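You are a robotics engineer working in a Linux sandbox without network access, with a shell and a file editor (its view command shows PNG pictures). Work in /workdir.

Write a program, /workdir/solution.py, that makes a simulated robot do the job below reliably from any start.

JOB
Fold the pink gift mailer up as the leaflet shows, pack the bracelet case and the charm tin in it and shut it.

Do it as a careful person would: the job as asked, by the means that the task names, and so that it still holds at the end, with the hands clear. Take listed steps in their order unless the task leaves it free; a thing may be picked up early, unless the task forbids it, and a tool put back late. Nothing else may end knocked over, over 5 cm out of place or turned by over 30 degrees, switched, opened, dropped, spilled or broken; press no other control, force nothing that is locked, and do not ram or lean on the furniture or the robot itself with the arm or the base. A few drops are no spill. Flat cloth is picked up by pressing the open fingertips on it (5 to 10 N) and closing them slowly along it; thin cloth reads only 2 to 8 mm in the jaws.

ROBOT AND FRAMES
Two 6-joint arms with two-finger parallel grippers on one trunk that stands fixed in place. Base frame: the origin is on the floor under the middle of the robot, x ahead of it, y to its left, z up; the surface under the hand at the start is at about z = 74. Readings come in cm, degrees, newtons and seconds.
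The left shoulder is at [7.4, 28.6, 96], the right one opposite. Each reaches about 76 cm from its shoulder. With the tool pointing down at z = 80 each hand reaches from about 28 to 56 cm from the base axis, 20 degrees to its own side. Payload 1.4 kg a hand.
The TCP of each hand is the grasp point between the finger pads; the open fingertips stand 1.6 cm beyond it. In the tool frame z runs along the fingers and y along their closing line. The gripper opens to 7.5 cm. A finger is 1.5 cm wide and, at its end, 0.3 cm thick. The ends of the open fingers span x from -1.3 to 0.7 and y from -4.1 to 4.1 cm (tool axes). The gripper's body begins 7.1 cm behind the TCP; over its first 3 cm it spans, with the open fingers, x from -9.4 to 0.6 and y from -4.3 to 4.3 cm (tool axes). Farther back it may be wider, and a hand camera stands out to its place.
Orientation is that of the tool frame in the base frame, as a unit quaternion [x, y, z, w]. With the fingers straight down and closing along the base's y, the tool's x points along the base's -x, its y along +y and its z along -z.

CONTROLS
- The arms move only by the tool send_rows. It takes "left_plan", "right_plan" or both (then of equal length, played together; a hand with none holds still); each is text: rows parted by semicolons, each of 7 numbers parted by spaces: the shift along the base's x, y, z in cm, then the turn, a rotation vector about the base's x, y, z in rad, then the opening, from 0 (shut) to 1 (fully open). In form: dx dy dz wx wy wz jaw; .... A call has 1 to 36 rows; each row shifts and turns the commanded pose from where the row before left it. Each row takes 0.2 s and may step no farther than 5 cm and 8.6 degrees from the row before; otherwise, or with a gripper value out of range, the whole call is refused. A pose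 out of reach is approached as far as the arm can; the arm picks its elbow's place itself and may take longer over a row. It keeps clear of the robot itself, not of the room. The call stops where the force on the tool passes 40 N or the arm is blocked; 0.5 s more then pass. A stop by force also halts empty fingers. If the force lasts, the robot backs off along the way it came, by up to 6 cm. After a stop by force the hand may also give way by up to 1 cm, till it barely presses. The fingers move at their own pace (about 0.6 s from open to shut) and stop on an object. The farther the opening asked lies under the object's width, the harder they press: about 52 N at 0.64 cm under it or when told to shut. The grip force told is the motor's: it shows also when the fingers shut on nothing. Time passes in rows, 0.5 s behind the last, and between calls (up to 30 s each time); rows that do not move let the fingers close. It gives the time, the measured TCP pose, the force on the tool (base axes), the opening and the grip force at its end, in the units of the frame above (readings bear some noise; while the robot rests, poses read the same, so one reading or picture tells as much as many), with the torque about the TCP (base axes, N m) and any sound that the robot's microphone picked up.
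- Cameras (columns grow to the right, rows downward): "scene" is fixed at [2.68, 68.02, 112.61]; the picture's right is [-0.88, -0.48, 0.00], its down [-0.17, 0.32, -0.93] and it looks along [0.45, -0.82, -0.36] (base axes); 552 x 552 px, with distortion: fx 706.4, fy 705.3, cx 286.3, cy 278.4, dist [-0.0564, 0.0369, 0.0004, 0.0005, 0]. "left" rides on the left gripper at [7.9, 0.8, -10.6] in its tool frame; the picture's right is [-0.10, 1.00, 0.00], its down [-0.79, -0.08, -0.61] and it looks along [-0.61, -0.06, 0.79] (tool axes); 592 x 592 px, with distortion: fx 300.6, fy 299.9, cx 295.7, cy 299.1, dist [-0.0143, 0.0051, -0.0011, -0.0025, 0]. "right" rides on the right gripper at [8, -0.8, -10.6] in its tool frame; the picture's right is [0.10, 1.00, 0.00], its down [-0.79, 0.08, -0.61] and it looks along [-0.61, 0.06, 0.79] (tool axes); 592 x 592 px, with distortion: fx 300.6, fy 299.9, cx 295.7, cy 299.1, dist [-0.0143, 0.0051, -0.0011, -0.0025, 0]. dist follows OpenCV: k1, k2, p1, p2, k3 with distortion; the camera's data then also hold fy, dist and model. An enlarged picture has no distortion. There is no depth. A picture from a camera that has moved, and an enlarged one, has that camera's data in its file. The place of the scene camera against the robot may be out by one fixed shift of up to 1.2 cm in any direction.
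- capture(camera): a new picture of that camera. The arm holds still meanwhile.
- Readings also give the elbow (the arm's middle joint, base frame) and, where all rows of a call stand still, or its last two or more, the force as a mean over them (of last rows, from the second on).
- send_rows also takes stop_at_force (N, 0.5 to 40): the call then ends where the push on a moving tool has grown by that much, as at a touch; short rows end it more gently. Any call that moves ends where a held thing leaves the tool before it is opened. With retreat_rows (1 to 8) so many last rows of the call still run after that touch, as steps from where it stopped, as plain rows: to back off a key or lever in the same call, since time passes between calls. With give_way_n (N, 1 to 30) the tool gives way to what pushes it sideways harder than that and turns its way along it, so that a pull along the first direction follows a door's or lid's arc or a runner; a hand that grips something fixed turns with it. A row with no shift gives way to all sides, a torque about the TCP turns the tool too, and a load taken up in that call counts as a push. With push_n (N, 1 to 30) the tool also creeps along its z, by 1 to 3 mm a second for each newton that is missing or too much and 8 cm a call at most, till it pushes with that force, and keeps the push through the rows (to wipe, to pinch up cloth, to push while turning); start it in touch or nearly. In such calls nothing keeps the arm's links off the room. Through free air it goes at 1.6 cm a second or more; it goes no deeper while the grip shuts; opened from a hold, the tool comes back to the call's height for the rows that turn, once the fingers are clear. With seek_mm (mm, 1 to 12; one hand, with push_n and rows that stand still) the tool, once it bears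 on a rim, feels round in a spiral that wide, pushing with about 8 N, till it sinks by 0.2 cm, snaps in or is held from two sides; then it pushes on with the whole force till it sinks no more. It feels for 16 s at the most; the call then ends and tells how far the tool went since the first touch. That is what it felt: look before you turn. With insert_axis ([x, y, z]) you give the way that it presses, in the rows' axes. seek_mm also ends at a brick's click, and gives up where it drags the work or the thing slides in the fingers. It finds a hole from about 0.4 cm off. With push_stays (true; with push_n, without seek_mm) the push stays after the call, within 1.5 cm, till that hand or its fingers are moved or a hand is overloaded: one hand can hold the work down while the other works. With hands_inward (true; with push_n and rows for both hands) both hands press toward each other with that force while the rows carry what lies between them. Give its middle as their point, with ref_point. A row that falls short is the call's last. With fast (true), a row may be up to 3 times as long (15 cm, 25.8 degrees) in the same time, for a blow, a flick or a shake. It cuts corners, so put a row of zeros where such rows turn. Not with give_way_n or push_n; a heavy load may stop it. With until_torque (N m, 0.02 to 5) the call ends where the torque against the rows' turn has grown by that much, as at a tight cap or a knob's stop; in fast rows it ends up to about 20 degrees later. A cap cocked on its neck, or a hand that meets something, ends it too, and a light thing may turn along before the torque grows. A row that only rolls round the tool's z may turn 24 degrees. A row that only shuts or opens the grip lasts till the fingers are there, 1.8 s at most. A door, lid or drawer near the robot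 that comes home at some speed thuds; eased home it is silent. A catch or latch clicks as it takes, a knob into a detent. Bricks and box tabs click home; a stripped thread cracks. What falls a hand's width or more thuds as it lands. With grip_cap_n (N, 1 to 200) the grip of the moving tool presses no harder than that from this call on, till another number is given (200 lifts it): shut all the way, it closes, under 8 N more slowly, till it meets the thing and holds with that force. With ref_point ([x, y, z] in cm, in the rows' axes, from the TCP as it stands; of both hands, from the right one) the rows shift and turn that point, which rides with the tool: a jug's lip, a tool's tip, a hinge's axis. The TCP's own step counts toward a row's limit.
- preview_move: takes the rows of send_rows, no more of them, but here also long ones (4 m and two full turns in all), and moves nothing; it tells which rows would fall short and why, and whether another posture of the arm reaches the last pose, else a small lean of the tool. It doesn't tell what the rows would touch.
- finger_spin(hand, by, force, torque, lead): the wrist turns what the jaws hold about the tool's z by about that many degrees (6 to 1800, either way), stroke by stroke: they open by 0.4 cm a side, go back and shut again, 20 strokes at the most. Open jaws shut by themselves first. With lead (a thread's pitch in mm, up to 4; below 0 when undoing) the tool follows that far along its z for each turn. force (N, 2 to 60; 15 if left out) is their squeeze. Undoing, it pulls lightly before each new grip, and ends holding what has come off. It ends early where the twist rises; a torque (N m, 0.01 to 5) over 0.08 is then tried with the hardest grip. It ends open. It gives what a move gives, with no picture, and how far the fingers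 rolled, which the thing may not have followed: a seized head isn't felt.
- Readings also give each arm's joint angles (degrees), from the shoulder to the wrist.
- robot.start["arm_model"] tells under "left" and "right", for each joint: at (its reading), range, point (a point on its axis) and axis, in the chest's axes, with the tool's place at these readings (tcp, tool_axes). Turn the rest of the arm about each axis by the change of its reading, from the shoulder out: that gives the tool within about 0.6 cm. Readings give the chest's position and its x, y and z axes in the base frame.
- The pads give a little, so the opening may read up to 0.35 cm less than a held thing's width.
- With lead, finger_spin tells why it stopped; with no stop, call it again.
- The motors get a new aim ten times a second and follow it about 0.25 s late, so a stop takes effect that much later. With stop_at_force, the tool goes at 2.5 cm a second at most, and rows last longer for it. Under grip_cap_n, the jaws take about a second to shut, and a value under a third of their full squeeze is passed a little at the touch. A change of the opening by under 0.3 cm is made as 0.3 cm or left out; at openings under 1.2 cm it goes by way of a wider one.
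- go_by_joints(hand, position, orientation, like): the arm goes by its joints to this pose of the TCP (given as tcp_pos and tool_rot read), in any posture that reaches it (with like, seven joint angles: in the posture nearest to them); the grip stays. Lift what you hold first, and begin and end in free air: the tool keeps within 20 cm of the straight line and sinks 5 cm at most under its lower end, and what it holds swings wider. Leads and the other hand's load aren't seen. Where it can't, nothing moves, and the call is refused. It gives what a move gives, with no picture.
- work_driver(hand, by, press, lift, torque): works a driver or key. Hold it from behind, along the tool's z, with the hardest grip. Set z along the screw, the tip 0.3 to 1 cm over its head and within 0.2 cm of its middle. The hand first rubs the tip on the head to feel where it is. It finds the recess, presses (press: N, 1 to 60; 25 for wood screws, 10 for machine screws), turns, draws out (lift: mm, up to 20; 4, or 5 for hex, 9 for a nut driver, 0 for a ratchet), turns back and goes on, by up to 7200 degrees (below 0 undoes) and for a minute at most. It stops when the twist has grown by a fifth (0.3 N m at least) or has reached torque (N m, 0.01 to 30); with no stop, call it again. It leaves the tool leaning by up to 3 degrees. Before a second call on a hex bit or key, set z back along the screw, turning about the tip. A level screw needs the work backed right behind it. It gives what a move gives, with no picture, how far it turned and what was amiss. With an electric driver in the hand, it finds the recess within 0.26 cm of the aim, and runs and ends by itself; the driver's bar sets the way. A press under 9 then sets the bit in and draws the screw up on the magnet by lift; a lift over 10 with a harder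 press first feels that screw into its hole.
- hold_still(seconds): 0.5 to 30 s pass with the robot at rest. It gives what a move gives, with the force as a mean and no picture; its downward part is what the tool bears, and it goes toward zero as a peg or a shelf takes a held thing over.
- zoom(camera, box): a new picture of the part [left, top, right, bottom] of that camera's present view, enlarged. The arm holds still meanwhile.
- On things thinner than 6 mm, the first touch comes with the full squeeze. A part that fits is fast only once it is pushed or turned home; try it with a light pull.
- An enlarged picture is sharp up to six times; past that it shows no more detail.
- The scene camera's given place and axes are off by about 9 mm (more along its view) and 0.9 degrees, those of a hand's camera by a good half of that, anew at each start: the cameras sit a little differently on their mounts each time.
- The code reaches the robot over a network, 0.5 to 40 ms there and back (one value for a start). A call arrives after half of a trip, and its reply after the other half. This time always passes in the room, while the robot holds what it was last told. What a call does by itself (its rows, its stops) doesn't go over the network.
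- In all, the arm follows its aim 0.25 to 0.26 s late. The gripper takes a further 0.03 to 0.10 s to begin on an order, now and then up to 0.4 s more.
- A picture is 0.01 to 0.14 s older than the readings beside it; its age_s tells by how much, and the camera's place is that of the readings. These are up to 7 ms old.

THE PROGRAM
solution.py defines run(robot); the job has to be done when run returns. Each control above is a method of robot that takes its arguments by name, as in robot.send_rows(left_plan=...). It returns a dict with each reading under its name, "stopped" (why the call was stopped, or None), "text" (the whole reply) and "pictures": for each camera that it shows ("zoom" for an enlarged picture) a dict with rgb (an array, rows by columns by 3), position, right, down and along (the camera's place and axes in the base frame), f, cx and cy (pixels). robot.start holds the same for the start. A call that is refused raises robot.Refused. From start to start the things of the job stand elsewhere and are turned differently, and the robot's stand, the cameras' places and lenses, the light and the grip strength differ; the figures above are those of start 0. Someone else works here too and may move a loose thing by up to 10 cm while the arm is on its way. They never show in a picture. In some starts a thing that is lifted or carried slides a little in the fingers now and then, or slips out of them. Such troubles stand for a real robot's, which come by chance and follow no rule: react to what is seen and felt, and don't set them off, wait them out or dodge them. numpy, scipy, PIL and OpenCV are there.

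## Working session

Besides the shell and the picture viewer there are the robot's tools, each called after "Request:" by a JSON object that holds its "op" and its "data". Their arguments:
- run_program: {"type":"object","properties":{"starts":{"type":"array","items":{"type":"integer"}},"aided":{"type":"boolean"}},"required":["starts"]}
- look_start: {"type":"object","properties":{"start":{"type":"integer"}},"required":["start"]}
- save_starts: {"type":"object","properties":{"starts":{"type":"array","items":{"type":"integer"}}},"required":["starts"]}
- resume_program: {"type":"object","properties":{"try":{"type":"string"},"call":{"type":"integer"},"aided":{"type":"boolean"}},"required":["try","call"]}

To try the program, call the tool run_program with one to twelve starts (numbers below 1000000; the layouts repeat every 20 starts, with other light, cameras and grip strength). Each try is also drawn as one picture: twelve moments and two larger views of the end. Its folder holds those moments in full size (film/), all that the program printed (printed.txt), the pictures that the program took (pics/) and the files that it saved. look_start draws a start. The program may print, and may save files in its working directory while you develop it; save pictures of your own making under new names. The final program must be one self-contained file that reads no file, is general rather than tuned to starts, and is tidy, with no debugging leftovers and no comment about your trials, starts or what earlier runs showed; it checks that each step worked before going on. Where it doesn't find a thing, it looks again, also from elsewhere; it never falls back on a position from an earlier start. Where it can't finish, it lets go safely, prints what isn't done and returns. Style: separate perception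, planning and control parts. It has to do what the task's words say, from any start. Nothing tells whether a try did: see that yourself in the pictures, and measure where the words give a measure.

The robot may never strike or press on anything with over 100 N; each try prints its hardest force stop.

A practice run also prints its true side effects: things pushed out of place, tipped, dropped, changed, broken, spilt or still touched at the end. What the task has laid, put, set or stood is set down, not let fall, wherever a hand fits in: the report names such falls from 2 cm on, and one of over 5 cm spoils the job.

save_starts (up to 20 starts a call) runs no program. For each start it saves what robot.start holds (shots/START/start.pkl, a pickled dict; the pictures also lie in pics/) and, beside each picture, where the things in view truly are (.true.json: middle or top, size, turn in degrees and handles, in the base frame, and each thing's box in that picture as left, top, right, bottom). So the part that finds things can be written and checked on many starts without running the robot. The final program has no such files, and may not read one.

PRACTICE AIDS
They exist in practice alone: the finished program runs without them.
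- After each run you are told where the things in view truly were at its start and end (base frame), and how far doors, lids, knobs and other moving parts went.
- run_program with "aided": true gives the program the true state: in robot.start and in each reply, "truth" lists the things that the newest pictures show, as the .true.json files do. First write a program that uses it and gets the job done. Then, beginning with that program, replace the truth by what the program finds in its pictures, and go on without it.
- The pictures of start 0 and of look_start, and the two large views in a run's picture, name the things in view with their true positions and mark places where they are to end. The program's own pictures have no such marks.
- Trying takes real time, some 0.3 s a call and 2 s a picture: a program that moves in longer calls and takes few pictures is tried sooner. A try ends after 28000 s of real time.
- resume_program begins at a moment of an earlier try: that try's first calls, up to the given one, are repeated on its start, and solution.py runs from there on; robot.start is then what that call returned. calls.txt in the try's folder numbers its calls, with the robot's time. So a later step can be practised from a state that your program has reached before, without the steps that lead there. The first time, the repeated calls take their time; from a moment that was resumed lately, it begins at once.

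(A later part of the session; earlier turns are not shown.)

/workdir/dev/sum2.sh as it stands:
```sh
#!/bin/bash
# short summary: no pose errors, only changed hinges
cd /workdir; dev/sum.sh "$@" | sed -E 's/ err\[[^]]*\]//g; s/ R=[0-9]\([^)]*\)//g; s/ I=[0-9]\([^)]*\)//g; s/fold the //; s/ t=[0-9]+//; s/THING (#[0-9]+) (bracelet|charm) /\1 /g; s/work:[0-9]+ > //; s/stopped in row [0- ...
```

Request:
{"op": "run_program", "data": {"starts": [140,141,142,145,146,149,150,151], "aided": true}}

```text
start 140: the program ran to its end; ended at 1451 s after 851 calls; force stops 1, the hardest at 40 N; side effects: none; picture: runs/077_start140/film.png
truly, at the start (base frame, cm): pink gift mailer middle [41.2, -7.4, 74.1], turned 155.0 degrees; bracelet case middle [54.6, -49.3, 74.9], turned -121.0 degrees; pink gift mailer inside top [41.1, -7.6, 74.3], turned 155.0 degrees; charm tin middle [40.7, 23.3, 74.8], turned -142.0 degrees; pink gift mailer lid middle [32.5, -26.0, 74.1], turned to 0.0 degrees (shut 90.0, open 0.0); pink gift mailer right front ear middle [35.1, 6.7, 74.1], turned to -0.0 degrees (shut 90.0, open 0.0); pink gift mailer right lid wing middle [23.0, -21.9, 74.1], turned to 0.0 degrees (shut 90.0, open 0.0); pink gift mailer back wall middle [36.7, -17.0, 74.1], turned to -0.0 degrees (shut 90.0, open 0.0); pink gift mailer lid flap middle [28.5, -34.7, 74.1], turned to 0.0 degrees (shut 90.0, open 0.0); pink gift mailer right side middle [30.8, -2.6, 74.1], turned to -0.0 degrees (shut 90.0, open 0.0); pink gift mailer left lid wing middle [41.8, -30.7, 74.1], turned to 0.0 degrees (shut 90.0, open 0.0); pink gift mailer right back ear middle [26.4, -11.9, 74.1], turned to 0.0 degrees (shut 90.0, open 0.0); pink gift mailer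 front wall middle [45.6, 2.1, 74.1], turned to -0.0 degrees (shut 90.0, open 0.0); pink gift mailer wall top middle [47.0, 5.0, 74.1], turned to -0.0 degrees (shut 90.0, open 0.0); pink gift mailer inner wall middle [48.3, 7.8, 74.1], turned to -0.0 degrees (shut 90.0, open 0.0); pink gift mailer left back ear middle [47.3, -21.6, 74.1], turned to 0.0 degrees (shut 90.0, open 0.0)
truly, at the end (base frame, cm): pink gift mailer middle [40.3, 6.9, 74.1], turned -178.0 degrees; pink gift mailer inside top [40.3, 6.7, 74.3], turned -178.0 degrees; pink gift mailer wall top middle [40.1, 14.2, 79.8], turned to 91.2 degrees (shut 90.0, open 0.0); pink gift mailer front wall middle [40.1, 14.5, 77.0], turned to 89.5 degrees (shut 90.0, open 0.0); pink gift mailer inner wall middle [40.1, 13.9, 77.0], turned to 89.0 degrees (shut 90.0, open 0.0); pink gift mailer lid flap middle [40.1, 13.4, 77.5], turned to 86.7 degrees (shut 90.0, open 0.0); pink gift mailer left front ear middle [45.8, 14.4, 77.0], turned to 89.6 degrees (shut 90.0, open 0.0); pink gift mailer right side middle [31.6, 6.6, 77.0], turned to 89.3 degrees (shut 90.0, open 0.0); pink gift mailer right lid wing middle [32.2, 6.3, 77.7], turned to 92.6 degrees (shut 90.0, open 0.0); pink gift mailer lid middle [40.3, 6.2, 79.9], turned to 92.0 degrees (shut 90.0, open 0.0); folding leaflet middle [65.3, 30.0, 87.3], turned 89.0 degrees; pink gift mailer left lid wing middle [48.3, 6.7, 77.7], turned to 96.7 degrees (shut 90.0, open 0.0); pink gift mailer left side middle [49.0, 7.1, 77.0], turned to 89.3 degrees (shut 90.0, open 0.0); pink gift mailer right back ear middle [34.7, -0.6, 77.0], turned to 89.5 degrees (shut 90.0, open 0.0); pink gift mailer back wall middle [40.5, -0.9, 77.0], turned to 87.8 degrees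 (shut 90.0, open 0.0); mailer leaflet middle [68.1, -18.6, 87.3], turned -101.0 degrees
truly, parts that move: pink gift mailer lid turns from 90 (shut) to 0 (open) degrees: 0 at the start, -0.7 to 92.1 on the way, 92 at the end; pink gift mailer right front ear turns from 90 (shut) to 0 (open) degrees: -0 at the start, -12.2 to 164.9 on the way, 89.6 at the end; pink gift mailer right lid wing turns from 90 (shut) to 0 (open) degrees: 0 at the start, 0 to 156.5 on the way, 92.6 at the end; pink gift mailer back wall turns from 90 (shut) to 0 (open) degrees: -0 at the start, -1.6 to 90.5 on the way, 87.8 at the end; pink gift mailer lid flap turns from 90 (shut) to 0 (open) degrees: 0 at the start, 0 to 116.1 on the way, 86.7 at the end; pink gift mailer right side turns from 90 (shut) to 0 (open) degrees: -0 at the start, -0 to 140.6 on the way, 89.3 at the end; pink gift mailer left lid wing turns from 90 (shut) to 0 (open) degrees: 0 at the start, 0 to 162.5 on the way, 96.7 at the end; pink gift mailer right back ear turns from 90 (shut) to 0 (open) degrees: 0 at the start, -12.2 to 166.8 on the way, 89.5 at the end
Backing off: a move was cut short: stopped in row 3 (left hand): the force on the tool passed its limit at 40 N (the readings are from after the stop); the commanded pose is now the measured one.

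start 141: the program ran to its end; ended at 1443 s after 795 calls; force stops 0; side effects: none; picture: runs/077_start141/film.png
truly, at the start (base frame, cm): pink gift mailer middle [43.4, 15.3, 74.1], turned -151.0 degrees; bracelet case middle [40.1, -24.5, 74.9], turned -21.0 degrees; pink gift mailer inside top [43.5, 15.1, 74.3], turned -151.0 degrees; charm tin middle [55.4, 52.8, 74.8], turned -21.0 degrees; pink gift mailer inner wall middle [35.2, 30.0, 74.1], turned to -0.0 degrees (shut 90.0, open 0.0); pink gift mailer wall top middle [36.7, 27.2, 74.1], turned to -0.0 degrees (shut 90.0, open 0.0); pink gift mailer right lid wing middle [44.5, -8.0, 74.1], turned to 0.0 degrees (shut 90.0, open 0.0); pink gift mailer front wall middle [38.3, 24.5, 74.1], turned to -0.0 degrees (shut 90.0, open 0.0); pink gift mailer right front ear middle [28.4, 18.6, 74.1], turned to -0.0 degrees (shut 90.0, open 0.0); pink gift mailer left front ear middle [48.4, 29.8, 74.1], turned to -0.0 degrees (shut 90.0, open 0.0)
truly, at the end (base frame, cm): pink gift mailer middle [38.9, 5.4, 74.1], turned 178.0 degrees; pink gift mailer inside top [38.9, 5.2, 74.3], turned 178.0 degrees; pink gift mailer wall top middle [39.3, 12.7, 79.8], turned to 92.4 degrees (shut 90.0, open 0.0); pink gift mailer front wall middle [39.3, 13.0, 77.0], turned to 89.6 degrees (shut 90.0, open 0.0); pink gift mailer inner wall middle [39.2, 12.4, 77.0], turned to 88.0 degrees (shut 90.0, open 0.0); pink gift mailer lid flap middle [39.2, 11.9, 77.3], turned to 85.8 degrees (shut 90.0, open 0.0); pink gift mailer right side middle [30.3, 5.7, 77.0], turned to 89.5 degrees (shut 90.0, open 0.0); pink gift mailer right lid wing middle [30.8, 5.3, 77.6], turned to 91.4 degrees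 (shut 90.0, open 0.0); pink gift mailer lid middle [38.9, 4.6, 79.8], turned to 92.9 degrees (shut 90.0, open 0.0); pink gift mailer left lid wing middle [47.0, 4.6, 77.6], turned to 93.8 degrees (shut 90.0, open 0.0); pink gift mailer left side middle [47.6, 5.0, 77.0], turned to 89.5 degrees (shut 90.0, open 0.0); pink gift mailer right back ear middle [32.9, -1.7, 77.0], turned to 89.7 degrees (shut 90.0, open 0.0); pink gift mailer back wall middle [38.6, -2.4, 77.0], turned to 87.8 degrees (shut 90.0, open 0.0); pink gift mailer left back ear middle [44.4, -2.2, 77.0], turned to 89.5 degrees (shut 90.0, open 0.0)
truly, parts that move: pink gift mailer inner wall turns from 90 (shut) to 0 (open) degrees: -0 at the start, -0.8 to 123 on the way, 88 at the end; pink gift mailer wall top turns from 90 (shut) to 0 (open) degrees: -0 at the start, -0 to 92.4 on the way, 92.4 at the end; pink gift mailer right lid wing turns from 90 (shut) to 0 (open) degrees: 0 at the start, 0 to 154.3 on the way, 91.4 at the end; pink gift mailer front wall turns from 90 (shut) to 0 (open) degrees: -0 at the start, -0.2 to 90.7 on the way, 89.6 at the end; pink gift mailer right front ear turns from 90 (shut) to 0 (open) degrees: -0 at the start, -3.6 to 165.4 on the way, 89.6 at the end; pink gift mailer left front ear turns from 90 (shut) to 0 (open) degrees: -0 at the start, -4.8 to 160.5 on the way, 89.6 at the end; pink gift mailer right side turns from 90 (shut) to 0 (open) degrees: -0 at the start, -0.1 to 136.4 on the way, 89.5 at the end; pink gift mailer left side turns from 90 (shut) to 0 (open) degrees: -0 at the start, -0 to 137.1 on the way, 89.5 at the end

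start 142: the program ran to its end; ended at 1574 s after 905 calls; force stops 0; side effects: none; picture: runs/077_start142/film.png
truly, at the start (base frame, cm): pink gift mailer middle [33.1, -1.0, 74.1], turned -155.0 degrees; bracelet case middle [47.1, -41.9, 74.9], turned -172.0 degrees; pink gift mailer inside top [33.2, -1.2, 74.3], turned -155.0 degrees; charm tin middle [32.8, 29.1, 74.8], turned -162.0 degrees; pink gift mailer front wall middle [28.7, 8.5, 74.1], turned to 0.0 degrees (shut 90.0, open 0.0); pink gift mailer wall top middle [27.3, 11.4, 74.2], turned to -0.0 degrees (shut 90.0, open 0.0); pink gift mailer inner wall middle [26.0, 14.2, 74.2], turned to -0.0 degrees (shut 90.0, open 0.0); pink gift mailer left front ear middle [39.2, 13.1, 74.2], turned to -0.0 degrees (shut 90.0, open 0.0); pink gift mailer right lid wing middle [32.6, -24.3, 74.2], turned to 0.0 degrees (shut 90.0, open 0.0); pink gift mailer lid middle [41.9, -19.6, 74.2], turned to 0.0 degrees (shut 90.0, open 0.0); pink gift mailer back wall middle [37.6, -10.6, 74.1], turned to 0.0 degrees (shut 90.0, open 0.0); pink gift mailer right back ear middle [27.1, -15.2, 74.1], turned to 0.0 degrees (shut 90.0, open 0.0); pink gift mailer left side middle [43.6, 3.9, 74.1], turned to -0.0 degrees (shut 90.0, open 0.0); pink gift mailer lid flap middle [45.9, -28.2, 74.2], turned to 0.0 degrees (shut 90.0, open 0.0); pink gift mailer right front ear middle [18.4, 3.3, 74.1], turned to -0.0 degrees (shut 90.0, open 0.0); pink gift mailer left lid wing middle [51.4, -15.5, 74.2], turned to -0.0 degrees (shut 90.0, open 0.0)
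truly, at the end (base frame, cm): pink gift mailer middle [40.0, 6.6, 74.1], turned -177.0 degrees; pink gift mailer inside top [40.0, 6.4, 74.3], turned -177.0 degrees; pink gift mailer wall top middle [39.6, 13.9, 79.8], turned to 91.8 degrees (shut 90.0, open 0.0); pink gift mailer front wall middle [39.6, 14.3, 77.0], turned to 89.5 degrees (shut 90.0, open 0.0); pink gift mailer inner wall middle [39.6, 13.6, 77.0], turned to 88.2 degrees (shut 90.0, open 0.0); pink gift mailer lid flap middle [39.6, 13.2, 77.3], turned to 86.2 degrees (shut 90.0, open 0.0); pink gift mailer right side middle [31.3, 6.1, 77.0], turned to 89.5 degrees (shut 90.0, open 0.0); pink gift mailer right lid wing middle [32.0, 5.7, 77.6], turned to 94.4 degrees (shut 90.0, open 0.0); pink gift mailer lid middle [40.0, 5.9, 79.8], turned to 92.8 degrees (shut 90.0, open 0.0); folding leaflet middle [65.1, 29.0, 87.3], turned 90.0 degrees; pink gift mailer left lid wing middle [48.0, 6.7, 77.6], turned to 96.9 degrees (shut 90.0, open 0.0); pink gift mailer left side middle [48.7, 7.1, 77.0], turned to 89.5 degrees (shut 90.0, open 0.0); pink gift mailer right back ear middle [34.7, -1.0, 77.0], turned to 90.7 degrees (shut 90.0, open 0.0); mailer leaflet middle [65.1, -19.0, 87.3], turned -87.0 degrees; pink gift mailer back wall middle [40.5, -1.1, 77.0], turned to 87.9 degrees (shut 90.0, open 0.0); pink gift mailer left back ear middle [46.2, -0.3, 77.0], turned to 90.6 degrees (shut 90.0, open 0.0)
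truly, parts that move: pink gift mailer front wall turns from 90 (shut) to 0 (open) degrees: 0 at the start, -0.2 to 90.5 on the way, 89.5 at the end; pink gift mailer wall top turns from 90 (shut) to 0 (open) degrees: -0 at the start, -0 to 92.2 on the way, 91.8 at the end; pink gift mailer inner wall turns from 90 (shut) to 0 (open) degrees: -0 at the start, -0.8 to 120.3 on the way, 88.2 at the end; pink gift mailer left front ear turns from 90 (shut) to 0 (open) degrees: -0 at the start, -11.4 to 146.2 on the way, 89.6 at the end; pink gift mailer right lid wing turns from 90 (shut) to 0 (open) degrees: 0 at the start, -0.1 to 158.7 on the way, 94.4 at the end; pink gift mailer lid turns from 90 (shut) to 0 (open) degrees: 0 at the start, -0.6 to 92.8 on the way, 92.8 at the end; pink gift mailer back wall turns from 90 (shut) to 0 (open) degrees: 0 at the start, -1.1 to 90.6 on the way, 87.9 at the end; pink gift mailer right back ear turns from 90 (shut) to 0 (open) degrees: 0 at the start, -5.9 to 168.5 on the way, 90.7 at the end

start 145: the program ran to its end; ended at 1566 s after 908 calls; force stops 0; side effects: none; picture: runs/077_start145/film.png
truly, at the start (base frame, cm): pink gift mailer middle [36.6, 1.1, 74.1], turned 158.0 degrees; bracelet case middle [42.3, -43.4, 74.9], turned 80.0 degrees; pink gift mailer inside top [36.5, 1.0, 74.3], turned 158.0 degrees; charm tin middle [35.3, 30.6, 74.8], turned 37.0 degrees; pink gift mailer lid middle [28.9, -17.9, 74.1], turned to 0.0 degrees (shut 90.0, open 0.0); pink gift mailer back wall middle [32.6, -8.6, 74.1], turned to -0.0 degrees (shut 90.0, open 0.0); pink gift mailer left lid wing middle [38.4, -22.1, 74.1], turned to 0.0 degrees (shut 90.0, open 0.0); pink gift mailer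 right lid wing middle [19.1, -14.3, 74.1], turned to 0.0 degrees (shut 90.0, open 0.0); pink gift mailer lid flap middle [25.3, -26.7, 74.1], turned to 0.0 degrees (shut 90.0, open 0.0); pink gift mailer left back ear middle [43.4, -12.7, 74.1], turned to 0.0 degrees (shut 90.0, open 0.0); pink gift mailer right back ear middle [22.1, -4.0, 74.1], turned to 0.0 degrees (shut 90.0, open 0.0); pink gift mailer right side middle [25.9, 5.5, 74.1], turned to -0.0 degrees (shut 90.0, open 0.0); pink gift mailer right front ear middle [29.8, 15.0, 74.1], turned to -0.0 degrees (shut 90.0, open 0.0); pink gift mailer left side middle [47.3, -3.2, 74.1], turned to -0.0 degrees (shut 90.0, open 0.0); pink gift mailer front wall middle [40.6, 10.9, 74.1], turned to -0.0 degrees (shut 90.0, open 0.0); pink gift mailer wall top middle [41.8, 13.8, 74.1], turned to -0.0 degrees (shut 90.0, open 0.0)
truly, at the end (base frame, cm): pink gift mailer middle [39.6, 6.9, 74.1], turned 178.0 degrees; pink gift mailer wall top middle [39.9, 14.3, 79.8], turned to 92.3 degrees (shut 90.0, open 0.0); pink gift mailer front wall middle [39.9, 14.6, 77.0], turned to 89.6 degrees (shut 90.0, open 0.0); pink gift mailer inner wall middle [39.9, 13.9, 77.0], turned to 88.1 degrees (shut 90.0, open 0.0); pink gift mailer lid flap middle [39.9, 13.5, 77.2], turned to 85.6 degrees (shut 90.0, open 0.0); pink gift mailer left front ear middle [45.6, 14.0, 77.0], turned to 89.6 degrees (shut 90.0, open 0.0); pink gift mailer right side middle [30.9, 7.3, 77.0], turned to 89.5 degrees (shut 90.0, open 0.0); pink gift mailer right lid wing middle [31.6, 6.8, 77.6], turned to 95.2 degrees (shut 90.0, open 0.0); pink gift mailer lid middle [39.6, 6.2, 79.7], turned to 93.0 degrees (shut 90.0, open 0.0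); folding leaflet middle [65.1, 29.0, 87.3], turned 90.0 degrees; pink gift mailer left lid wing middle [47.6, 6.2, 77.6], turned to 95.9 degrees (shut 90.0, open 0.0); pink gift mailer left side middle [48.3, 6.6, 77.0], turned to 89.5 degrees (shut 90.0, open 0.0); pink gift mailer right back ear middle [33.6, -0.2, 77.0], turned to 89.5 degrees (shut 90.0, open 0.0); pink gift mailer back wall middle [39.3, -0.8, 77.0], turned to 87.9 degrees (shut 90.0, open 0.0); pink gift mailer left back ear middle [45.0, -0.6, 77.0], turned to 89.5 degrees (shut 90.0, open 0.0); mailer leaflet middle [68.1, -18.0, 87.3], turned -89.0 degrees
truly, parts that move: pink gift mailer lid turns from 90 (shut) to 0 (open) degrees: 0 at the start, -0.9 to 93 on the way, 93 at the end; pink gift mailer back wall turns from 90 (shut) to 0 (open) degrees: -0 at the start, -2.2 to 90.4 on the way, 87.9 at the end; pink gift mailer left lid wing turns from 90 (shut) to 0 (open) degrees: 0 at the start, 0 to 161.5 on the way, 95.9 at the end; pink gift mailer right lid wing turns from 90 (shut) to 0 (open) degrees: 0 at the start, 0 to 160.5 on the way, 95.2 at the end; pink gift mailer lid flap turns from 90 (shut) to 0 (open) degrees: 0 at the start, 0 to 113.3 on the way, 85.6 at the end; pink gift mailer left back ear turns from 90 (shut) to 0 (open) degrees: 0 at the start, -4.3 to 168.6 on the way, 89.5 at the end; pink gift mailer right back ear turns from 90 (shut) to 0 (open) degrees: 0 at the start, -8.8 to 167.1 on the way, 89.5 at the end; pink gift mailer right side turns from 90 (shut) to 0 (open) degrees: -0 at the start, -0 to 139 on the way, 89.5 at the end

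start 146: the program ran to its end; ended at 1480 s after 857 calls; force stops 0; side effects: none; picture: runs/077_start146/film.png
truly, at the start (base frame, cm): pink gift mailer middle [41.1, 7.3, 74.1], turned -169.0 degrees; bracelet case middle [29.4, -34.8, 74.9], turned -98.0 degrees; pink gift mailer inside top [41.1, 7.1, 74.3], turned -169.0 degrees; charm tin middle [39.3, 37.0, 74.8], turned 120.0 degrees; pink gift mailer wall top middle [38.5, 20.8, 74.1], turned to -0.0 degrees (shut 90.0, open 0.0); pink gift mailer front wall middle [39.1, 17.6, 74.1], turned to -0.0 degrees (shut 90.0, open 0.0); pink gift mailer right back ear middle [31.7, -4.9, 74.1], turned to 0.0 degrees (shut 90.0, open 0.0); pink gift mailer inner wall middle [37.9, 23.9, 74.1], turned to -0.0 degrees (shut 90.0, open 0.0); pink gift mailer right lid wing middle [34.8, -15.1, 74.1], turned to 0.0 degrees (shut 90.0, open 0.0); pink gift mailer right front ear middle [27.8, 15.2, 74.1], turned to -0.0 degrees (shut 90.0, open 0.0); pink gift mailer back wall middle [43.0, -3.0, 74.1], turned to -0.0 degrees (shut 90.0, open 0.0); pink gift mailer lid middle [44.9, -12.9, 74.1], turned to 0.0 degrees (shut 90.0, open 0.0); pink gift mailer right side middle [29.7, 5.1, 74.1], turned to -0.0 degrees (shut 90.0, open 0.0); pink gift mailer left front ear middle [50.4, 19.5, 74.1], turned to -0.0 degrees (shut 90.0, open 0.0); pink gift mailer lid flap middle [46.7, -22.2, 74.1], turned to 0.0 degrees (shut 90.0, open 0.0); pink gift mailer left side middle [52.4, 9.5, 74.1], turned to -0.0 degrees (shut 90.0, open 0.0)
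truly, at the end (base frame, cm): pink gift mailer middle [40.3, 7.1, 74.1], turned -179.0 degrees; pink gift mailer inside top [40.3, 7.0, 74.3], turned -179.0 degrees; pink gift mailer wall top middle [40.1, 14.5, 79.8], turned to 92.4 degrees (shut 90.0, open 0.0); pink gift mailer front wall middle [40.1, 14.8, 77.0], turned to 89.5 degrees (shut 90.0, open 0.0); pink gift mailer inner wall middle [40.1, 14.2, 77.0], turned to 87.8 degrees (shut 90.0, open 0.0); pink gift mailer lid flap middle [40.1, 13.7, 77.3], turned to 86.1 degrees (shut 90.0, open 0.0); pink gift mailer left front ear middle [45.8, 14.6, 77.0], turned to 89.6 degrees (shut 90.0, open 0.0); pink gift mailer right side middle [31.6, 7.0, 77.0], turned to 89.5 degrees (shut 90.0, open 0.0); pink gift mailer right lid wing middle [32.2, 6.6, 77.6], turned to 94.1 degrees (shut 90.0, open 0.0); pink gift mailer lid middle [40.3, 6.4, 79.8], turned to 92.7 degrees (shut 90.0, open 0.0); folding leaflet middle [65.1, 34.0, 87.3], turned 90.0 degrees; pink gift mailer left lid wing middle [48.2, 6.9, 77.6], turned to 96.0 degrees (shut 90.0, open 0.0); pink gift mailer left side middle [48.9, 7.3, 77.0], turned to 89.5 degrees (shut 90.0, open 0.0); pink gift mailer right back ear middle [34.7, -0.3, 77.0], turned to 90.4 degrees (shut 90.0, open 0.0); pink gift mailer back wall middle [40.4, -0.6, 77.0], turned to 87.9 degrees (shut 90.0, open 0.0); pink gift mailer left back ear middle [46.1, 0.0, 77.0], turned to 90.6 degrees (shut 90.0, open 0.0)
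truly, parts that move: pink gift mailer wall top turns from 90 (shut) to 0 (open) degrees: -0 at the start, -0 to 92.6 on the way, 92.4 at the end; pink gift mailer front wall turns from 90 (shut) to 0 (open) degrees: -0 at the start, -0.2 to 90.5 on the way, 89.5 at the end; pink gift mailer right back ear turns from 90 (shut) to 0 (open) degrees: 0 at the start, -1.4 to 166.7 on the way, 90.4 at the end; pink gift mailer inner wall turns from 90 (shut) to 0 (open) degrees: -0 at the start, -0.8 to 122.5 on the way, 87.8 at the end; pink gift mailer right lid wing turns from 90 (shut) to 0 (open) degrees: 0 at the start, 0 to 158.5 on the way, 94.1 at the end; pink gift mailer right front ear turns from 90 (shut) to 0 (open) degrees: -0 at the start, -1.5 to 164.2 on the way, 89.6 at the end; pink gift mailer back wall turns from 90 (shut) to 0 (open) degrees: -0 at the start, -1.6 to 90.5 on the way, 87.9 at the end; pink gift mailer lid turns from 90 (shut) to 0 (open) degrees: 0 at the start, -0.5 to 92.7 on the way, 92.7 at the end

start 149: the program ran to its end; ended at 1603 s after 948 calls; force stops 0; side effects: none; picture: runs/077_start149/film.png
truly, at the start (base frame, cm): pink gift mailer middle [38.3, -3.0, 74.1], turned -162.0 degrees; bracelet case middle [35.7, -51.6, 74.9], turned -10.0 degrees; pink gift mailer inside top [38.4, -3.1, 74.3], turned -162.0 degrees; charm tin middle [46.4, 22.8, 74.8], turned -176.0 degrees; pink gift mailer right lid wing middle [34.8, -26.0, 74.1], turned to 0.0 degrees (shut 90.0, open 0.0); pink gift mailer lid middle [44.5, -22.5, 74.1], turned to 0.0 degrees (shut 90.0, open 0.0); pink gift mailer right back ear middle [30.5, -16.2, 74.1], turned to 0.0 degrees (shut 90.0, open 0.0);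 pink gift mailer lid flap middle [47.4, -31.6, 74.1], turned to 0.0 degrees (shut 90.0, open 0.0); pink gift mailer back wall middle [41.5, -13.0, 74.1], turned to -0.0 degrees (shut 90.0, open 0.0); pink gift mailer left lid wing middle [54.5, -19.7, 74.1], turned to 0.0 degrees (shut 90.0, open 0.0); pink gift mailer right side middle [27.3, -6.4, 74.1], turned to -0.0 degrees (shut 90.0, open 0.0); pink gift mailer left back ear middle [52.4, -9.2, 74.1], turned to 0.0 degrees (shut 90.0, open 0.0); mailer leaflet middle [69.8, -22.6, 87.3], turned -94.0 degrees; pink gift mailer left side middle [49.3, 0.5, 74.1], turned to -0.0 degrees (shut 90.0, open 0.0); pink gift mailer right front ear middle [24.2, 3.3, 74.1], turned to -0.0 degrees (shut 90.0, open 0.0); pink gift mailer front wall middle [35.1, 7.1, 74.1], turned to -0.0 degrees (shut 90.0, open 0.0)
truly, at the end (base frame, cm): pink gift mailer middle [39.8, 6.5, 74.1], turned -179.0 degrees; pink gift mailer inside top [39.8, 6.3, 74.3], turned -179.0 degrees; pink gift mailer wall top middle [39.8, 13.8, 79.8], turned to 92.1 degrees (shut 90.0, open 0.0); pink gift mailer front wall middle [39.7, 14.2, 77.0], turned to 89.6 degrees (shut 90.0, open 0.0); pink gift mailer inner wall middle [39.8, 13.5, 77.0], turned to 88.2 degrees (shut 90.0, open 0.0); pink gift mailer lid flap middle [39.8, 13.1, 77.3], turned to 85.9 degrees (shut 90.0, open 0.0); pink gift mailer left front ear middle [45.5, 13.9, 77.0], turned to 89.6 degrees (shut 90.0, open 0.0); pink gift mailer right side middle [31.2, 6.4, 77.0], turned to 89.4 degrees (shut 90.0, open 0.0); pink gift mailer right lid wing middle [31.7, 6.0, 77.6], turned to 92.4 degrees (shut 90.0, open 0.0); pink gift mailer lid middle [39.9, 5.8, 79.8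], turned to 92.9 degrees (shut 90.0, open 0.0); pink gift mailer left lid wing middle [47.9, 6.2, 77.6], turned to 93.6 degrees (shut 90.0, open 0.0); pink gift mailer left side middle [48.5, 6.6, 77.0], turned to 89.4 degrees (shut 90.0, open 0.0); folding leaflet middle [65.1, 24.0, 87.3], turned 90.0 degrees; pink gift mailer right back ear middle [34.2, -0.9, 77.0], turned to 89.5 degrees (shut 90.0, open 0.0); pink gift mailer back wall middle [39.9, -1.3, 77.0], turned to 87.8 degrees (shut 90.0, open 0.0); pink gift mailer left back ear middle [45.7, -0.8, 77.0], turned to 89.5 degrees (shut 90.0, open 0.0)
truly, parts that move: pink gift mailer right lid wing turns from 90 (shut) to 0 (open) degrees: 0 at the start, 0 to 155.2 on the way, 92.4 at the end; pink gift mailer lid turns from 90 (shut) to 0 (open) degrees: 0 at the start, -0.6 to 92.9 on the way, 92.9 at the end; pink gift mailer right back ear turns from 90 (shut) to 0 (open) degrees: 0 at the start, -5.3 to 166 on the way, 89.5 at the end; pink gift mailer lid flap turns from 90 (shut) to 0 (open) degrees: 0 at the start, 0 to 117.1 on the way, 85.9 at the end; pink gift mailer back wall turns from 90 (shut) to 0 (open) degrees: -0 at the start, -1.4 to 90.5 on the way, 87.8 at the end; pink gift mailer left lid wing turns from 90 (shut) to 0 (open) degrees: 0 at the start, 0 to 158.2 on the way, 93.6 at the end; pink gift mailer right side turns from 90 (shut) to 0 (open) degrees: -0 at the start, -0 to 137.2 on the way, 89.4 at the end; pink gift mailer left back ear turns from 90 (shut) to 0 (open) degrees: 0 at the start, -7.1 to 170.4 on the way, 89.5 at the end
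Could not lay out the blank: the left hand finds nothing to press on.

start 150: the program ran to its end; ended at 1571 s after 937 calls; force stops 0; side effects: none; picture: runs/077_start150/film.png
truly, at the start (base frame, cm): pink gift mailer middle [32.3, 10.9, 74.1], turned 173.0 degrees; bracelet case middle [34.4, -29.5, 74.9], turned -153.0 degrees; pink gift mailer inside top [32.2, 10.7, 74.3], turned 173.0 degrees; charm tin middle [32.4, 39.2, 74.8], turned 90.0 degrees; pink gift mailer front wall middle [33.5, 21.3, 74.1], turned to -0.0 degrees (shut 90.0, open 0.0); pink gift mailer wall top middle [33.8, 24.5, 74.1], turned to -0.0 degrees (shut 90.0, open 0.0); pink gift mailer back wall middle [31.1, 0.4, 74.1], turned to -0.0 degrees (shut 90.0, open 0.0); pink gift mailer lid middle [29.9, -9.5, 74.1], turned to 0.0 degrees (shut 90.0, open 0.0); pink gift mailer inner wall middle [34.2, 27.6, 74.1], turned to -0.0 degrees (shut 90.0, open 0.0); pink gift mailer right lid wing middle [19.6, -8.7, 74.1], turned to 0.0 degrees (shut 90.0, open 0.0); pink gift mailer right back ear middle [19.7, 2.0, 74.1], turned to 0.0 degrees (shut 90.0, open 0.0); pink gift mailer right front ear middle [22.0, 22.4, 74.1], turned to -0.0 degrees (shut 90.0, open 0.0); pink gift mailer left front ear middle [44.9, 19.7, 74.1], turned to -0.0 degrees (shut 90.0, open 0.0); pink gift mailer left lid wing middle [40.2, -11.0, 74.1], turned to 0.0 degrees (shut 90.0, open 0.0); pink gift mailer lid flap middle [28.8, -19.0, 74.1], turned to 0.0 degrees (shut 90.0, open 0.0); pink gift mailer left back ear middle [42.5, -0.6, 74.1], turned to 0.0 degrees (shut 90.0, open 0.0)
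truly, at the end (base frame, cm): pink gift mailer middle [40.9, 5.7, 74.1], turned 179.0 degrees; pink gift mailer inside top [40.9, 5.6, 74.3], turned 179.0 degrees; pink gift mailer wall top middle [41.0, 13.1, 79.8], turned to 92.4 degrees (shut 90.0, open 0.0); pink gift mailer front wall middle [41.0, 13.4, 77.0], turned to 89.6 degrees (shut 90.0, open 0.0); pink gift mailer inner wall middle [41.0, 12.7, 77.0], turned to 87.9 degrees (shut 90.0, open 0.0); pink gift mailer lid flap middle [41.0, 12.3, 77.3], turned to 86.0 degrees (shut 90.0, open 0.0); folding leaflet middle [60.9, 38.6, 87.3], turned 92.0 degrees; pink gift mailer right side middle [32.2, 5.9, 77.0], turned to 89.5 degrees (shut 90.0, open 0.0); pink gift mailer right lid wing middle [32.9, 5.5, 77.6], turned to 94.9 degrees (shut 90.0, open 0.0); pink gift mailer lid middle [40.9, 5.0, 79.8], turned to 92.8 degrees (shut 90.0, open 0.0); pink gift mailer left lid wing middle [48.9, 5.2, 77.6], turned to 93.5 degrees (shut 90.0, open 0.0); pink gift mailer left side middle [49.6, 5.5, 77.0], turned to 89.5 degrees (shut 90.0, open 0.0); pink gift mailer right back ear middle [35.0, -1.5, 77.0], turned to 89.9 degrees (shut 90.0, open 0.0); pink gift mailer back wall middle [40.7, -2.0, 77.0], turned to 87.9 degrees (shut 90.0, open 0.0); pink gift mailer left back ear middle [46.5, -1.7, 77.0], turned to 90.0 degrees (shut 90.0, open 0.0)
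truly, parts that move: pink gift mailer front wall turns from 90 (shut) to 0 (open) degrees: -0 at the start, -0.2 to 90.5 on the way, 89.6 at the end; pink gift mailer wall top turns from 90 (shut) to 0 (open) degrees: -0 at the start, -0 to 92.5 on the way, 92.4 at the end; pink gift mailer back wall turns from 90 (shut) to 0 (open) degrees: -0 at the start, -1.8 to 90.5 on the way, 87.9 at the end; pink gift mailer lid turns from 90 (shut) to 0 (open) degrees: 0 at the start, -0.6 to 92.8 on the way, 92.8 at the end; pink gift mailer inner wall turns from 90 (shut) to 0 (open) degrees: -0 at the start, -0.1 to 121.3 on the way, 87.9 at the end; pink gift mailer right lid wing turns from 90 (shut) to 0 (open) degrees: 0 at the start, 0 to 160 on the way, 94.9 at the end; pink gift mailer right back ear turns from 90 (shut) to 0 (open) degrees: 0 at the start, -4.8 to 166.6 on the way, 89.9 at the end; pink gift mailer right front ear turns from 90 (shut) to 0 (open) degrees: -0 at the start, -4.8 to 166.3 on the way, 89.6 at the end

start 151: the program ran to its end; ended at 1520 s after 915 calls; force stops 2, the hardest at 44 N; side effects: gift mailer roll is still touched; gift mailer right side is still touched; gift mailer inner is still touched; picture: runs/077_start151/film.png
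truly, at the start (base frame, cm): pink gift mailer middle [32.3, -1.7, 74.1], turned 168.0 degrees; bracelet case middle [36.0, -46.5, 74.9], turned 1.0 degrees; pink gift mailer inside top [32.3, -1.9, 74.3], turned 168.0 degrees; charm tin middle [25.7, 30.0, 74.8], turned -16.0 degrees; pink gift mailer front wall middle [34.4, 8.6, 74.1], turned to -0.0 degrees (shut 90.0, open 0.0); pink gift mailer wall top middle [35.1, 11.7, 74.1], turned to -0.0 degrees (shut 90.0, open 0.0); pink gift mailer inner wall middle [35.7, 14.8, 74.1], turned to -0.0 degrees (shut 90.0, open 0.0); pink gift mailer right front ear middle [23.1, 10.7, 74.1], turned to -0.0 degrees (shut 90.0, open 0.0); pink gift mailer lid middle [28.1, -21.8, 74.1], turned to 0.0 degrees (shut 90.0, open 0.0); pink gift mailer left lid wing middle [38.2, -24.3, 74.1], turned to 0.0 degrees (shut 90.0, open 0.0); pink gift mailer left front ear middle [45.7, 6.0, 74.1], turned to -0.0 degrees (shut 90.0, open 0.0); pink gift mailer right side middle [21.0, 0.6, 74.1], turned to -0.0 degrees (shut 90.0, open 0.0); pink gift mailer lid flap middle [26.2, -31.2, 74.1], turned to 0.0 degrees (shut 90.0, open 0.0); pink gift mailer back wall middle [30.2, -12.0, 74.1], turned to -0.0 degrees (shut 90.0, open 0.0); pink gift mailer left side middle [43.6, -4.1, 74.1], turned to -0.0 degrees (shut 90.0, open 0.0); pink gift mailer left back ear middle [41.5, -14.1, 74.1], turned to 0.0 degrees (shut 90.0, open 0.0)
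truly, at the end (base frame, cm): pink gift mailer middle [37.6, 11.3, 74.1], turned 178.0 degrees; bracelet case middle [36.0, -46.5, 74.9], turned 1.0 degrees; pink gift mailer inside top [37.6, 11.1, 74.3], turned 178.0 degrees; charm tin middle [25.5, 37.8, 74.8], turned -16.0 degrees; pink gift mailer front wall middle [38.0, 20.5, 76.5], turned to 56.4 degrees (shut 90.0, open 0.0); pink gift mailer right side middle [29.0, 11.6, 77.0], turned to 90.4 degrees (shut 90.0, open 0.0); pink gift mailer wall top middle [38.0, 22.2, 79.2], turned to 19.8 degrees (shut 90.0, open 0.0); pink gift mailer inner wall middle [37.9, 19.9, 81.1], turned to 70.3 degrees (shut 90.0, open 0.0); pink gift mailer right front ear middle [32.2, 18.9, 77.0], turned to 87.9 degrees (shut 90.0, open 0.0); pink gift mailer right back ear middle [31.7, 4.1, 77.0], turned to 89.1 degrees (shut 90.0, open 0.0); pink gift mailer left front ear middle [44.0, 18.7, 77.3], turned to 83.2 degrees (shut 90.0, open 0.0); pink gift mailer back wall middle [37.3, 0.8, 74.2], turned to 0.2 degrees (shut 90.0, open 0.0); pink gift mailer left side middle [46.7, 11.0, 77.0], turned to 82.7 degrees (shut 90.0, open 0.0); pink gift mailer left back ear middle [43.5, 3.9, 77.3], turned to 93.2 degrees (shut 90.0, open 0.0); pink gift mailer right lid wing middle [26.6, -9.2, 74.2], turned to 0.4 degrees (shut 90.0, open 0.0); pink gift mailer lid middle [37.0, -9.2, 74.2], turned to -0.3 degrees (shut 90.0, open 0.0)
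truly, parts that move: pink gift mailer front wall turns from 90 (shut) to 0 (open) degrees: -0 at the start, -0.2 to 90.5 on the way, 56.4 at the end; pink gift mailer wall top turns from 90 (shut) to 0 (open) degrees: -0 at the start, -5.1 to 76.8 on the way, 19.8 at the end; pink gift mailer inner wall turns from 90 (shut) to 0 (open) degrees: -0 at the start, -0.2 to 126.9 on the way, 70.3 at the end; pink gift mailer right front ear turns from 90 (shut) to 0 (open) degrees: -0 at the start, -8 to 164.4 on the way, 87.9 at the end; pink gift mailer lid turns from 90 (shut) to 0 (open) degrees: 0 at the start, -0.3 to 0.2 on the way, -0.3 at the end; pink gift mailer left lid wing turns from 90 (shut) to 0 (open) degrees: 0 at the start, 0 to 0.7 on the way, 0.4 at the end; pink gift mailer left front ear turns from 90 (shut) to 0 (open) degrees: -0 at the start, -14.5 to 144.1 on the way, 83.2 at the end; pink gift mailer right side turns from 90 (shut) to 0 (open) degrees: -0 at the start, -0 to 138.6 on the way, 90.4 at the end
Backing off: the left hand finds nothing to press on.
Backing off: a move was cut short: stopped in row 2 (left hand): the force on the tool passed its limit at 42 N (the readings are from after the stop); the commanded pose is now the measured one.
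Backing off: the left hand finds nothing to press on.
Backing off: a move was cut short: stopped in row 5 (left hand): the force on the tool passed its limit at 44 N (the readings are from after the stop); the commanded pose is now the measured one.
Backing off: the inner wall does not come up to the front wall.
```

```bash
cd /workdir; cat dev/sum.sh; W=330 dev/sum2.sh runs/077_start151 2>&1 | head -50; cat dev/harness.py | head -150
```

```text
#!/bin/bash
# summary of the last N run folders
cd /workdir; for d in ${@:-$(ls -d runs/$(ls runs | tail -1 | cut -c1-3)_*)}; do echo "=== $d"; grep "STEP\|LOOK\|THING\|TROUBLE\|STOP\|TEXT\|GIVE\|DONE\|LEFT" $d/log.txt | grep -v "held thing left" | sed 's/ pose\[[^]]*\]//; s/  */ /g; s/\[ /[/g; s/ ok//; s/ tilt0//' | awk '/^STEP/{printf "\n%s",substr($0,6); next}{sub(/^LOOK /,""); sub(/ (left|right) /," "); printf " |%s",substr($0,1,230)}END{print ""}'; tail -4 $d/printed.txt | cut -c1-200; done
=== runs/077_start151

#0 find the blank [40. 0. 0.] |#25 case [35.6 -46.4] -0 |#25 tin [25.6 30. ] 16
#25 lay out the blank [31.9 -1.9 -11.7] |#46 tin [25.6 29.9] 16 |#61 tin [25.7 34.6] 16 |#93
#117 lift the inner wall [29.7 7.1 -2. ] |#138
#138 lift the inner wall [29.8 7. -3. ] |#158 I=16(-10.2)
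#158 far side [29.7 6.9 -3.1] |#186 I=16(-8.8) |#209 I=16(-5.0) fS=14(+7.4) |#238 fS=84
#238 near side [27.2 5.6 2. ] | |#306 |#330 nS=15 |#361 nS=82
#361 near front ear [39.8 11.5 -1.3] |#363 tin [25.7 34.8] 16 |#382 tin [25.7 37.6] 16 | |#433 nS=82 nFE=87
#433 near back ear [36.6 12.5 -0.8] |#454 nS=83 nFE=87(+4.6) nBE=91
#454 far front ear [36.6 12.6 1. ] |#490 nFE=87(+6.9) nBE=90 |#510 fS=84 fFE=83 nFE=87(+5.0)
#510 far back ear [32. 6. -0.6] |#531 I=16(-2.7) fS=84 fFE=83 fBE=94 nFE=87(+3.6)
#531 roll the front wall and lock its tabs [31.9 5.4 -0.5] |#568 fFE=83 fBE=94 nFE=86 nBE=90(+2.3) |TROUBLE #664 the hand finds nothing to press on guarded:160 > fold_front:124 > press_front:487 > bear_down:275 > feel_down:271 |#672 SHOWS False F=22 R=44 I=73 fS=84 fFE=82 nS=83 nFE=82 |#672 F=22 R=44(+17.7) I=73(-21.3) fBE=94 nB
#677 roll the front wall and lock its tabs [37.3 4.4 1.8] |#712 F=26(-3.9) R=44(+19.3) I=72(-15.8) fFE=82(+3.7) fBE=93 nFE=82(-2.2) nBE=89 | STOP 725 (left hand):  42 N [1.3, 4.5, 14.7] [0.1, -2.2, 6.6] |TROUBLE #725 stopped in row 2 (left hand): the force on the tool passed its limit at 42 N (the readin guarded:160 > fold_front
#743 roll the front wall and lock its tabs [36.9 12.5 -0.9] |TROUBLE #807 the hand finds nothing to press on guarded:160 > fold_front:124 > press_front:487 > bear_down:275 > feel_down:271 |#815 SHOWS False F=19 R=42 I=71 fS=82 fFE=83 nS=80 nFE=87 |#815 F=19(+9.8) R=42(-39.6) I=71(+20.2) fBE=93(+3.7) nFE=87(-4.7) nBE=89(+4.4) |#8
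#824 roll the front wall and lock its tabs [37.9 13.7 -2.6] | STOP 841 (left hand):  44 N [1.5, 0.9, 10.5] [0.8, -0.6, 2.3] |TROUBLE #841 stopped in row 5 (left hand): the force on the tool passed its limit at 44 N (the readin guarded:160 > fold_front:122 > roll_front:432 > move:209 > play:202 |#855 SHOWS False F=45 R=18 I=73 fS
#860 roll the front wall and lock its tabs [38.3 13.6 -5.1] |#892 F=43(-13.0) R=18(+39.7) I=73(-64.9) fBE=93 nBE=89 |TROUBLE #915 the inner wall does not come up to the front wall guarded:160 > fold_front:122 > roll_front:436
import sys, glob, pickle, os, time, traceback
import numpy as np
np.set_printoptions(precision=2, suppress=True, linewidth=200)
for f in sorted(glob.glob('/workdir/src/*.py')): exec(compile(open(f).read(), f, 'exec'), globals())
TN={'left side':'far side','right side':'near side','left front ear':'far front ear','right front ear':'near front ear','left back ear':'far back ear','right back ear':'near back ear','front wall':'front','wall top':'roll','inner wall':'inner','back wall':'back','lid':'lid','lid flap':'flap','left lid wing':'far wing','right lid wing':'near wing'}
SH={'far side':'fS','near side':'nS','far front ear':'fFE','near front ear':'nFE','far back ear':'fBE','near back ear':'nBE','front':'F','roll':'R','inner':'I','back':'B','lid':'L','flap':'Fl','far wing':'fW','near wing':'nW'}
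LOG=None
def log(*a):
    global LOG
    if LOG is None: LOG=open('log.txt','w')
    print(*a,file=LOG,flush=True)
class Spy:
    """Wraps the robot: counts calls, keeps the truth, logs sounds."""
    def __init__(s,r): s.r=r; s.start=r.start; s.Refused=r.Refused; s.n=0; s.T={}; s.fresh=set(); s.note(r.start); s.t=0
    def note(s,o):
        s.fresh=set()
        for t in o.get('truth',[]):
            n=t['name'].replace('pink gift mailer ',''); n=TN.get(n,n); s.T[n]=t; s.fresh.add(n)
        s.t=o.get('t',getattr(s,'t',0))
    def __getattr__(s,k):
        f=getattr(s.r,k)
        def g(**kw):
            o=f(**kw); s.n+=1; s.note(o)
            if o.get('stopped'): log('  STOP',s.n,o['stopped'][:90],o['left_force'],o['right_force'])
            for l in o['text'].split('\n'):
                if any(w in l for w in ('sound','short','heard','click','reach','thud')): log('  TEXT',s.n,l[:260])
            return o
        return g
    def ang(s): return {h:s.T[h]['now'] for h in HINGES if h in s.T}
    def box(s):
        m=s.T['pink gift mailer']; return np.array(m['centre']),(m['yaw']%360)-180
    def line(s,only=None):
        if 'pink gift mailer' not in s.T: return ''
        c,y=s.box(); b='box %.1f %.1f %.1f y%.0f t%.0f | '%(*c,y,s.T['pink gift mailer']['tilt']); k=np.r_[c,y/4,s.T['pink gift mailer']['tilt']/4]
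        if np.abs(k-s.__dict__.get('lastbox',0)).max()<0.15: b='| '
        else: s.lastbox=k
        return b+' '.join('%s=%.0f%s'%(SH[h],a,'' if h in s.fresh else '?') for h,a in s.ang().items() if abs(a-s.__dict__.setdefault('seen',{}).get(h,0))>0.9 and not s.seen.update({h:a}))
REC=[]
def show(c,tag,*hands):
    out=''
    REC.append(dict(tag=tag,reading={k:v for k,v in c.reading.items() if k not in('pictures','truth','text')},aimed=dict(c.aimed))); pickle.dump((REC,c.arms),open('rec.pkl','wb'))
    for h in hands:
        B=invert(c.estimate.floor); st=c.station[h]; p=carry(B@c.pose(h),st.ref); a=carry(B,st.point); out+=' %s%s lag%s F%s'%(h[0],(p+(0,0,0.15)).round(1),(p-a).round(1),(B[:3,:3]@c.force(h)).round(0))+(' w%.2f g%.0f'%(c.opening(h),c.reading[h+'_grasp_force']) if c.opening(h)>0.1 else '')
    log('#%d %s'%(c.robot.n,tag),out,c.robot.line())
def checkpoint(obj,c,name):
    """Saves the program's state at the present call, for resume_program."""
    r=c.robot; c.robot=None
    try: pickle.dump(dict(obj=obj,n=r.n,T=r.T),open(f'ck_{name}.pkl','wb'))
    finally: c.robot=r
    log('CHECKPOINT',name,'call',r.n)
def restore(robot,path):
    d=pickle.load(open(path,'rb')); r=Spy(robot); r.n=d['n']; r.T={**d['T'],**r.T}; o=d['obj']; c=getattr(o,'control',o); c.robot=r
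    if not hasattr(c,'station'): c.station={h:Station(c.estimate.correction(h,c.aimed[h])@c.sent[h],c.jaw[h]*7.5) for h in HANDS}
    return o,r
def tool(at,heading,lean=0,toward=0,ref=TIP):
    R=turn(vec(-sin(toward),cos(toward),0),lean)@turn(EZ,heading)@FINGERS_DOWN
    return frame(R,np.asarray(at,float)-R@ref)
def M(c,at,heading,lean=0,toward=0,ref=TIP,jaw=None,push=(0,0,0)):
    """Station given in mailer axes, z from the table."""
    x,y,_,_,_,yaw=c.estimate.mean[c.estimate.POSE]
    return Station(frame(turn(EZ,yaw),(x,y,TABLE))@tool(at,heading,lean,toward,ref),jaw,turn(EZ,yaw)@np.array(push,float),ref)
def sync(c):
    cen,yaw=c.robot.box(); e=c.estimate; e.mean[54:56]=cen[:2]; e.mean[59]=yaw
def both(c,step=3.0,rest=0,**kw):
    opts={k:kw.pop(k) for k in list(kw) if k not in HANDS}
    paths={h:c.rows(h,ps,step) for h,ps in kw.items()}
    return c.play({h:p+p[-1:]*rest for h,p in paths.items()},**opts)
def job_from(robot,path):
    o,r=restore(robot,path)
    if isinstance(o,Control):
        j=Job.__new__(Job); j.control=o; j.estimate=o.estimate; o=j
    return o,o.control,r
def sync(c):
    r=c.robot; cen,yaw=r.box(); e=c.estimate; e.mean[54:56]=cen[:2]
    if abs(wrap(e.mean[59]-yaw))>0.7: e.mean[59]=yaw
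    for h,a in r.ang().items(): e.mean[e.index(h)]=a

TRACK=[]
_play=Control.play
def _spy_play(self,paths,*a,**kw):
    last={h:self.aimed[h] for h in paths}
    sl=self.__dict__.setdefault('dev_slack',{h:np.zeros(6) for h in HANDS})
    for h,p in paths.items():
        for st,q in p: sl[h]=np.clip(sl[h]+(q-last[h])/0.6,-1,1); last[h]=q
    _play(self,paths,**kw)
    who=traceback.extract_stack()[-3].name
    for h in paths: TRACK.append((h,who,self.aimed[h],sl[h].copy(),self.joints(h),self.arms[h].gravity(self.joints(h)),self.force(h)))
    pickle.dump(TRACK,open('track.pkl','wb'))
Control.play=_spy_play

def overlay(e,p,scale=1):
    im=cv2.resize(p.rgb[...,::-1],None,fx=scale,fy=scale,interpolation=cv2.INTER_CUBIC).copy(); o=Outline(p,e.camera(p),e.frames())
    for q,op in zip(o.pixels,o.open): cv2.circle(im,tuple(np.round(((q+0.5)*scale-0.5)*16).astype(int).tolist()),14,(0,255,0) if op else (255,255,0),-1,cv2.LINE_AA,4)
    return im
def sheet(ims,cols,out='/tmp/a.png',size=None):
    ims=[cv2.resize(i,size,interpolation=cv2.INTER_AREA) if size else i for i in ims]
    while len(ims)%cols: ims.append(np.zeros_like(ims[0]))
    cv2.imwrite(out,np.vstack([np.hstack(ims[i:i+cols]) for i in range(0,len(ims),cols)]))
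def sync(c):
    r=c.robot; cen,yaw=r.box(); e=c.estimate; e.mean[48:50]=cen[:2]
    if abs(wrap(e.mean[50]-yaw))>0.7: e.mean[50]=yaw
    for h,a in r.ang().items(): e.mean[e.index(h)]=a

# ---------------- generic dev hooks
CFG=dict(override=True,mock=False,n=0)
def where():
    fr=[f for f in traceback.extract_stack() if '/src/' in f.filename and 'control' not in f.filename and f.name!='<lambda>']
    return '%s:%d'%(fr[-1].name,fr[-1].lineno) if fr else ''
def _logged_play(self,paths,*a,**kw):
    try: _play(self,paths,*a,**kw)
    finally:
        if not CFG['mock']:
            out=''; B=invert(self.estimate.floor)
            for h in paths:
                st=self.station[h]; p=carry(B@self.pose(h),st.ref); a=carry(B,st.point)
                if 'lift_edge' in where(): out+=' r%.1f/%.1f'%tuple(np.degrees(np.arcsin(q[2,1])) for q in (st.pose,self.pose(h)))
                if 'press_tabs' in where() and h=='right': out+=' e%.1f/%.1f'%tuple(np.degrees(np.arcsin(q[2,:3]@unit(vec(-1.02,-0.35,-1)))) for q in (st.pose,self.pose(h)))
                out+=' %s%s lag%s F%s'%(h[0],(p+(0,0,0.15)).round(1),(p-a).round(1),(B[:3,:3]@self.force(h)).round(0))+(' w%.2f g%.0f'%(self.opening(h),self.reading[h+'_grasp_force']) if 0.1<self.opening(h)<7.4 else '')
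            log('  #%d %s'%(self.robot.n,where()),re.sub(r'\[ +','[',re.sub(r' +',' ',out)),self.robot.line())
Control.play=_logged_play
_track=Estimate.track; _fit_pose=Estimate.fit_pose; _note=Mover.note_things
def _dev_track(e,pictures,changed):
    r=CFG['job'].control.robot
    if CFG['mock']:
        for h in changed:
            a=e.angles[h]
            if a==90 and h in ('back','lid') or changed[h][0]>30 and a>60: continue
            e.expect(h,{'inner':9,'back':8,'lid':3}.get(h, a if a>60 and 'ear' not in h else 92 if 'ear' in h else 13 if changed[h][1]<50 else 80 if 'side' in h else 93 if 'wing' in h else 65),1)
        return True
    pre=(e.mean.copy(),e.cov.copy()); ok=_track(e,pictures,changed); CFG['n']+=1
    for p in pictures: p.__dict__.pop('contrast',None)
    pickle.dump(dict(pre=pre,arms=e.arms,pictures=pictures,changed=changed,T=dict(r.T),fresh=set(r.fresh),where=where(),post=e.mean.copy()),open('look_%03d.pkl'%r.n,'wb'))
    s='LOOK #%d %s %s'%(r.n,pictures[0].hand,'ok' if ok else 'FAILED')
    if 'pink gift mailer' in r.T:
        cen,yaw=r.box(); s+=' pose%s err%s'%(e.mean[e.POSE].round(1),(e.mean[e.POSE]-np.r_[cen[:2],yaw]).round(1))
        for h,a in r.ang().items():
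            d=e.angles[h]-a
            if h in changed or abs(d)>2.5: s+=' %s=%.0f(%+.1f%s)'%(SH[h],a,d,'' if h in r.fresh else '?')
            if CFG['override'] and abs(d)>4 and h in r.fresh: e.expect(h,a,1); s+='!!'
    else: s+=' pose%s '%e.mean[e.POSE].round(1)+' '.join('%s=%.0f'%(SH[h],e.angles[h]) for h in changed)
    log(s); return ok
Estimate.track=_dev_track
_shows=Estimate.shows
def _dev_shows(e,pictures,angles):
    if CFG['mock']: return True
    r=CFG['job'].control.robot; pre=(e.mean.copy(),e.cov.copy()); ok=_shows(e,pictures,angles)
    for p in pictures: p.__dict__.pop('contrast',None)
    pickle.dump(dict(pre=pre,arms=e.arms,pictures=pictures,changed={},angles=angles,T=dict(r.T),fresh=set(r.fresh),where=where(),post=e.mean.copy()),open('shut_%03d.pkl'%r.n,'wb'))
    log('LOOK #%d SHOWS %s'%(r.n,ok),' '.join('%s=%.0f'%(SH[h],a) for h,a in r.ang().items() if h in angles)); return ok
Estimate.shows=_dev_shows
```

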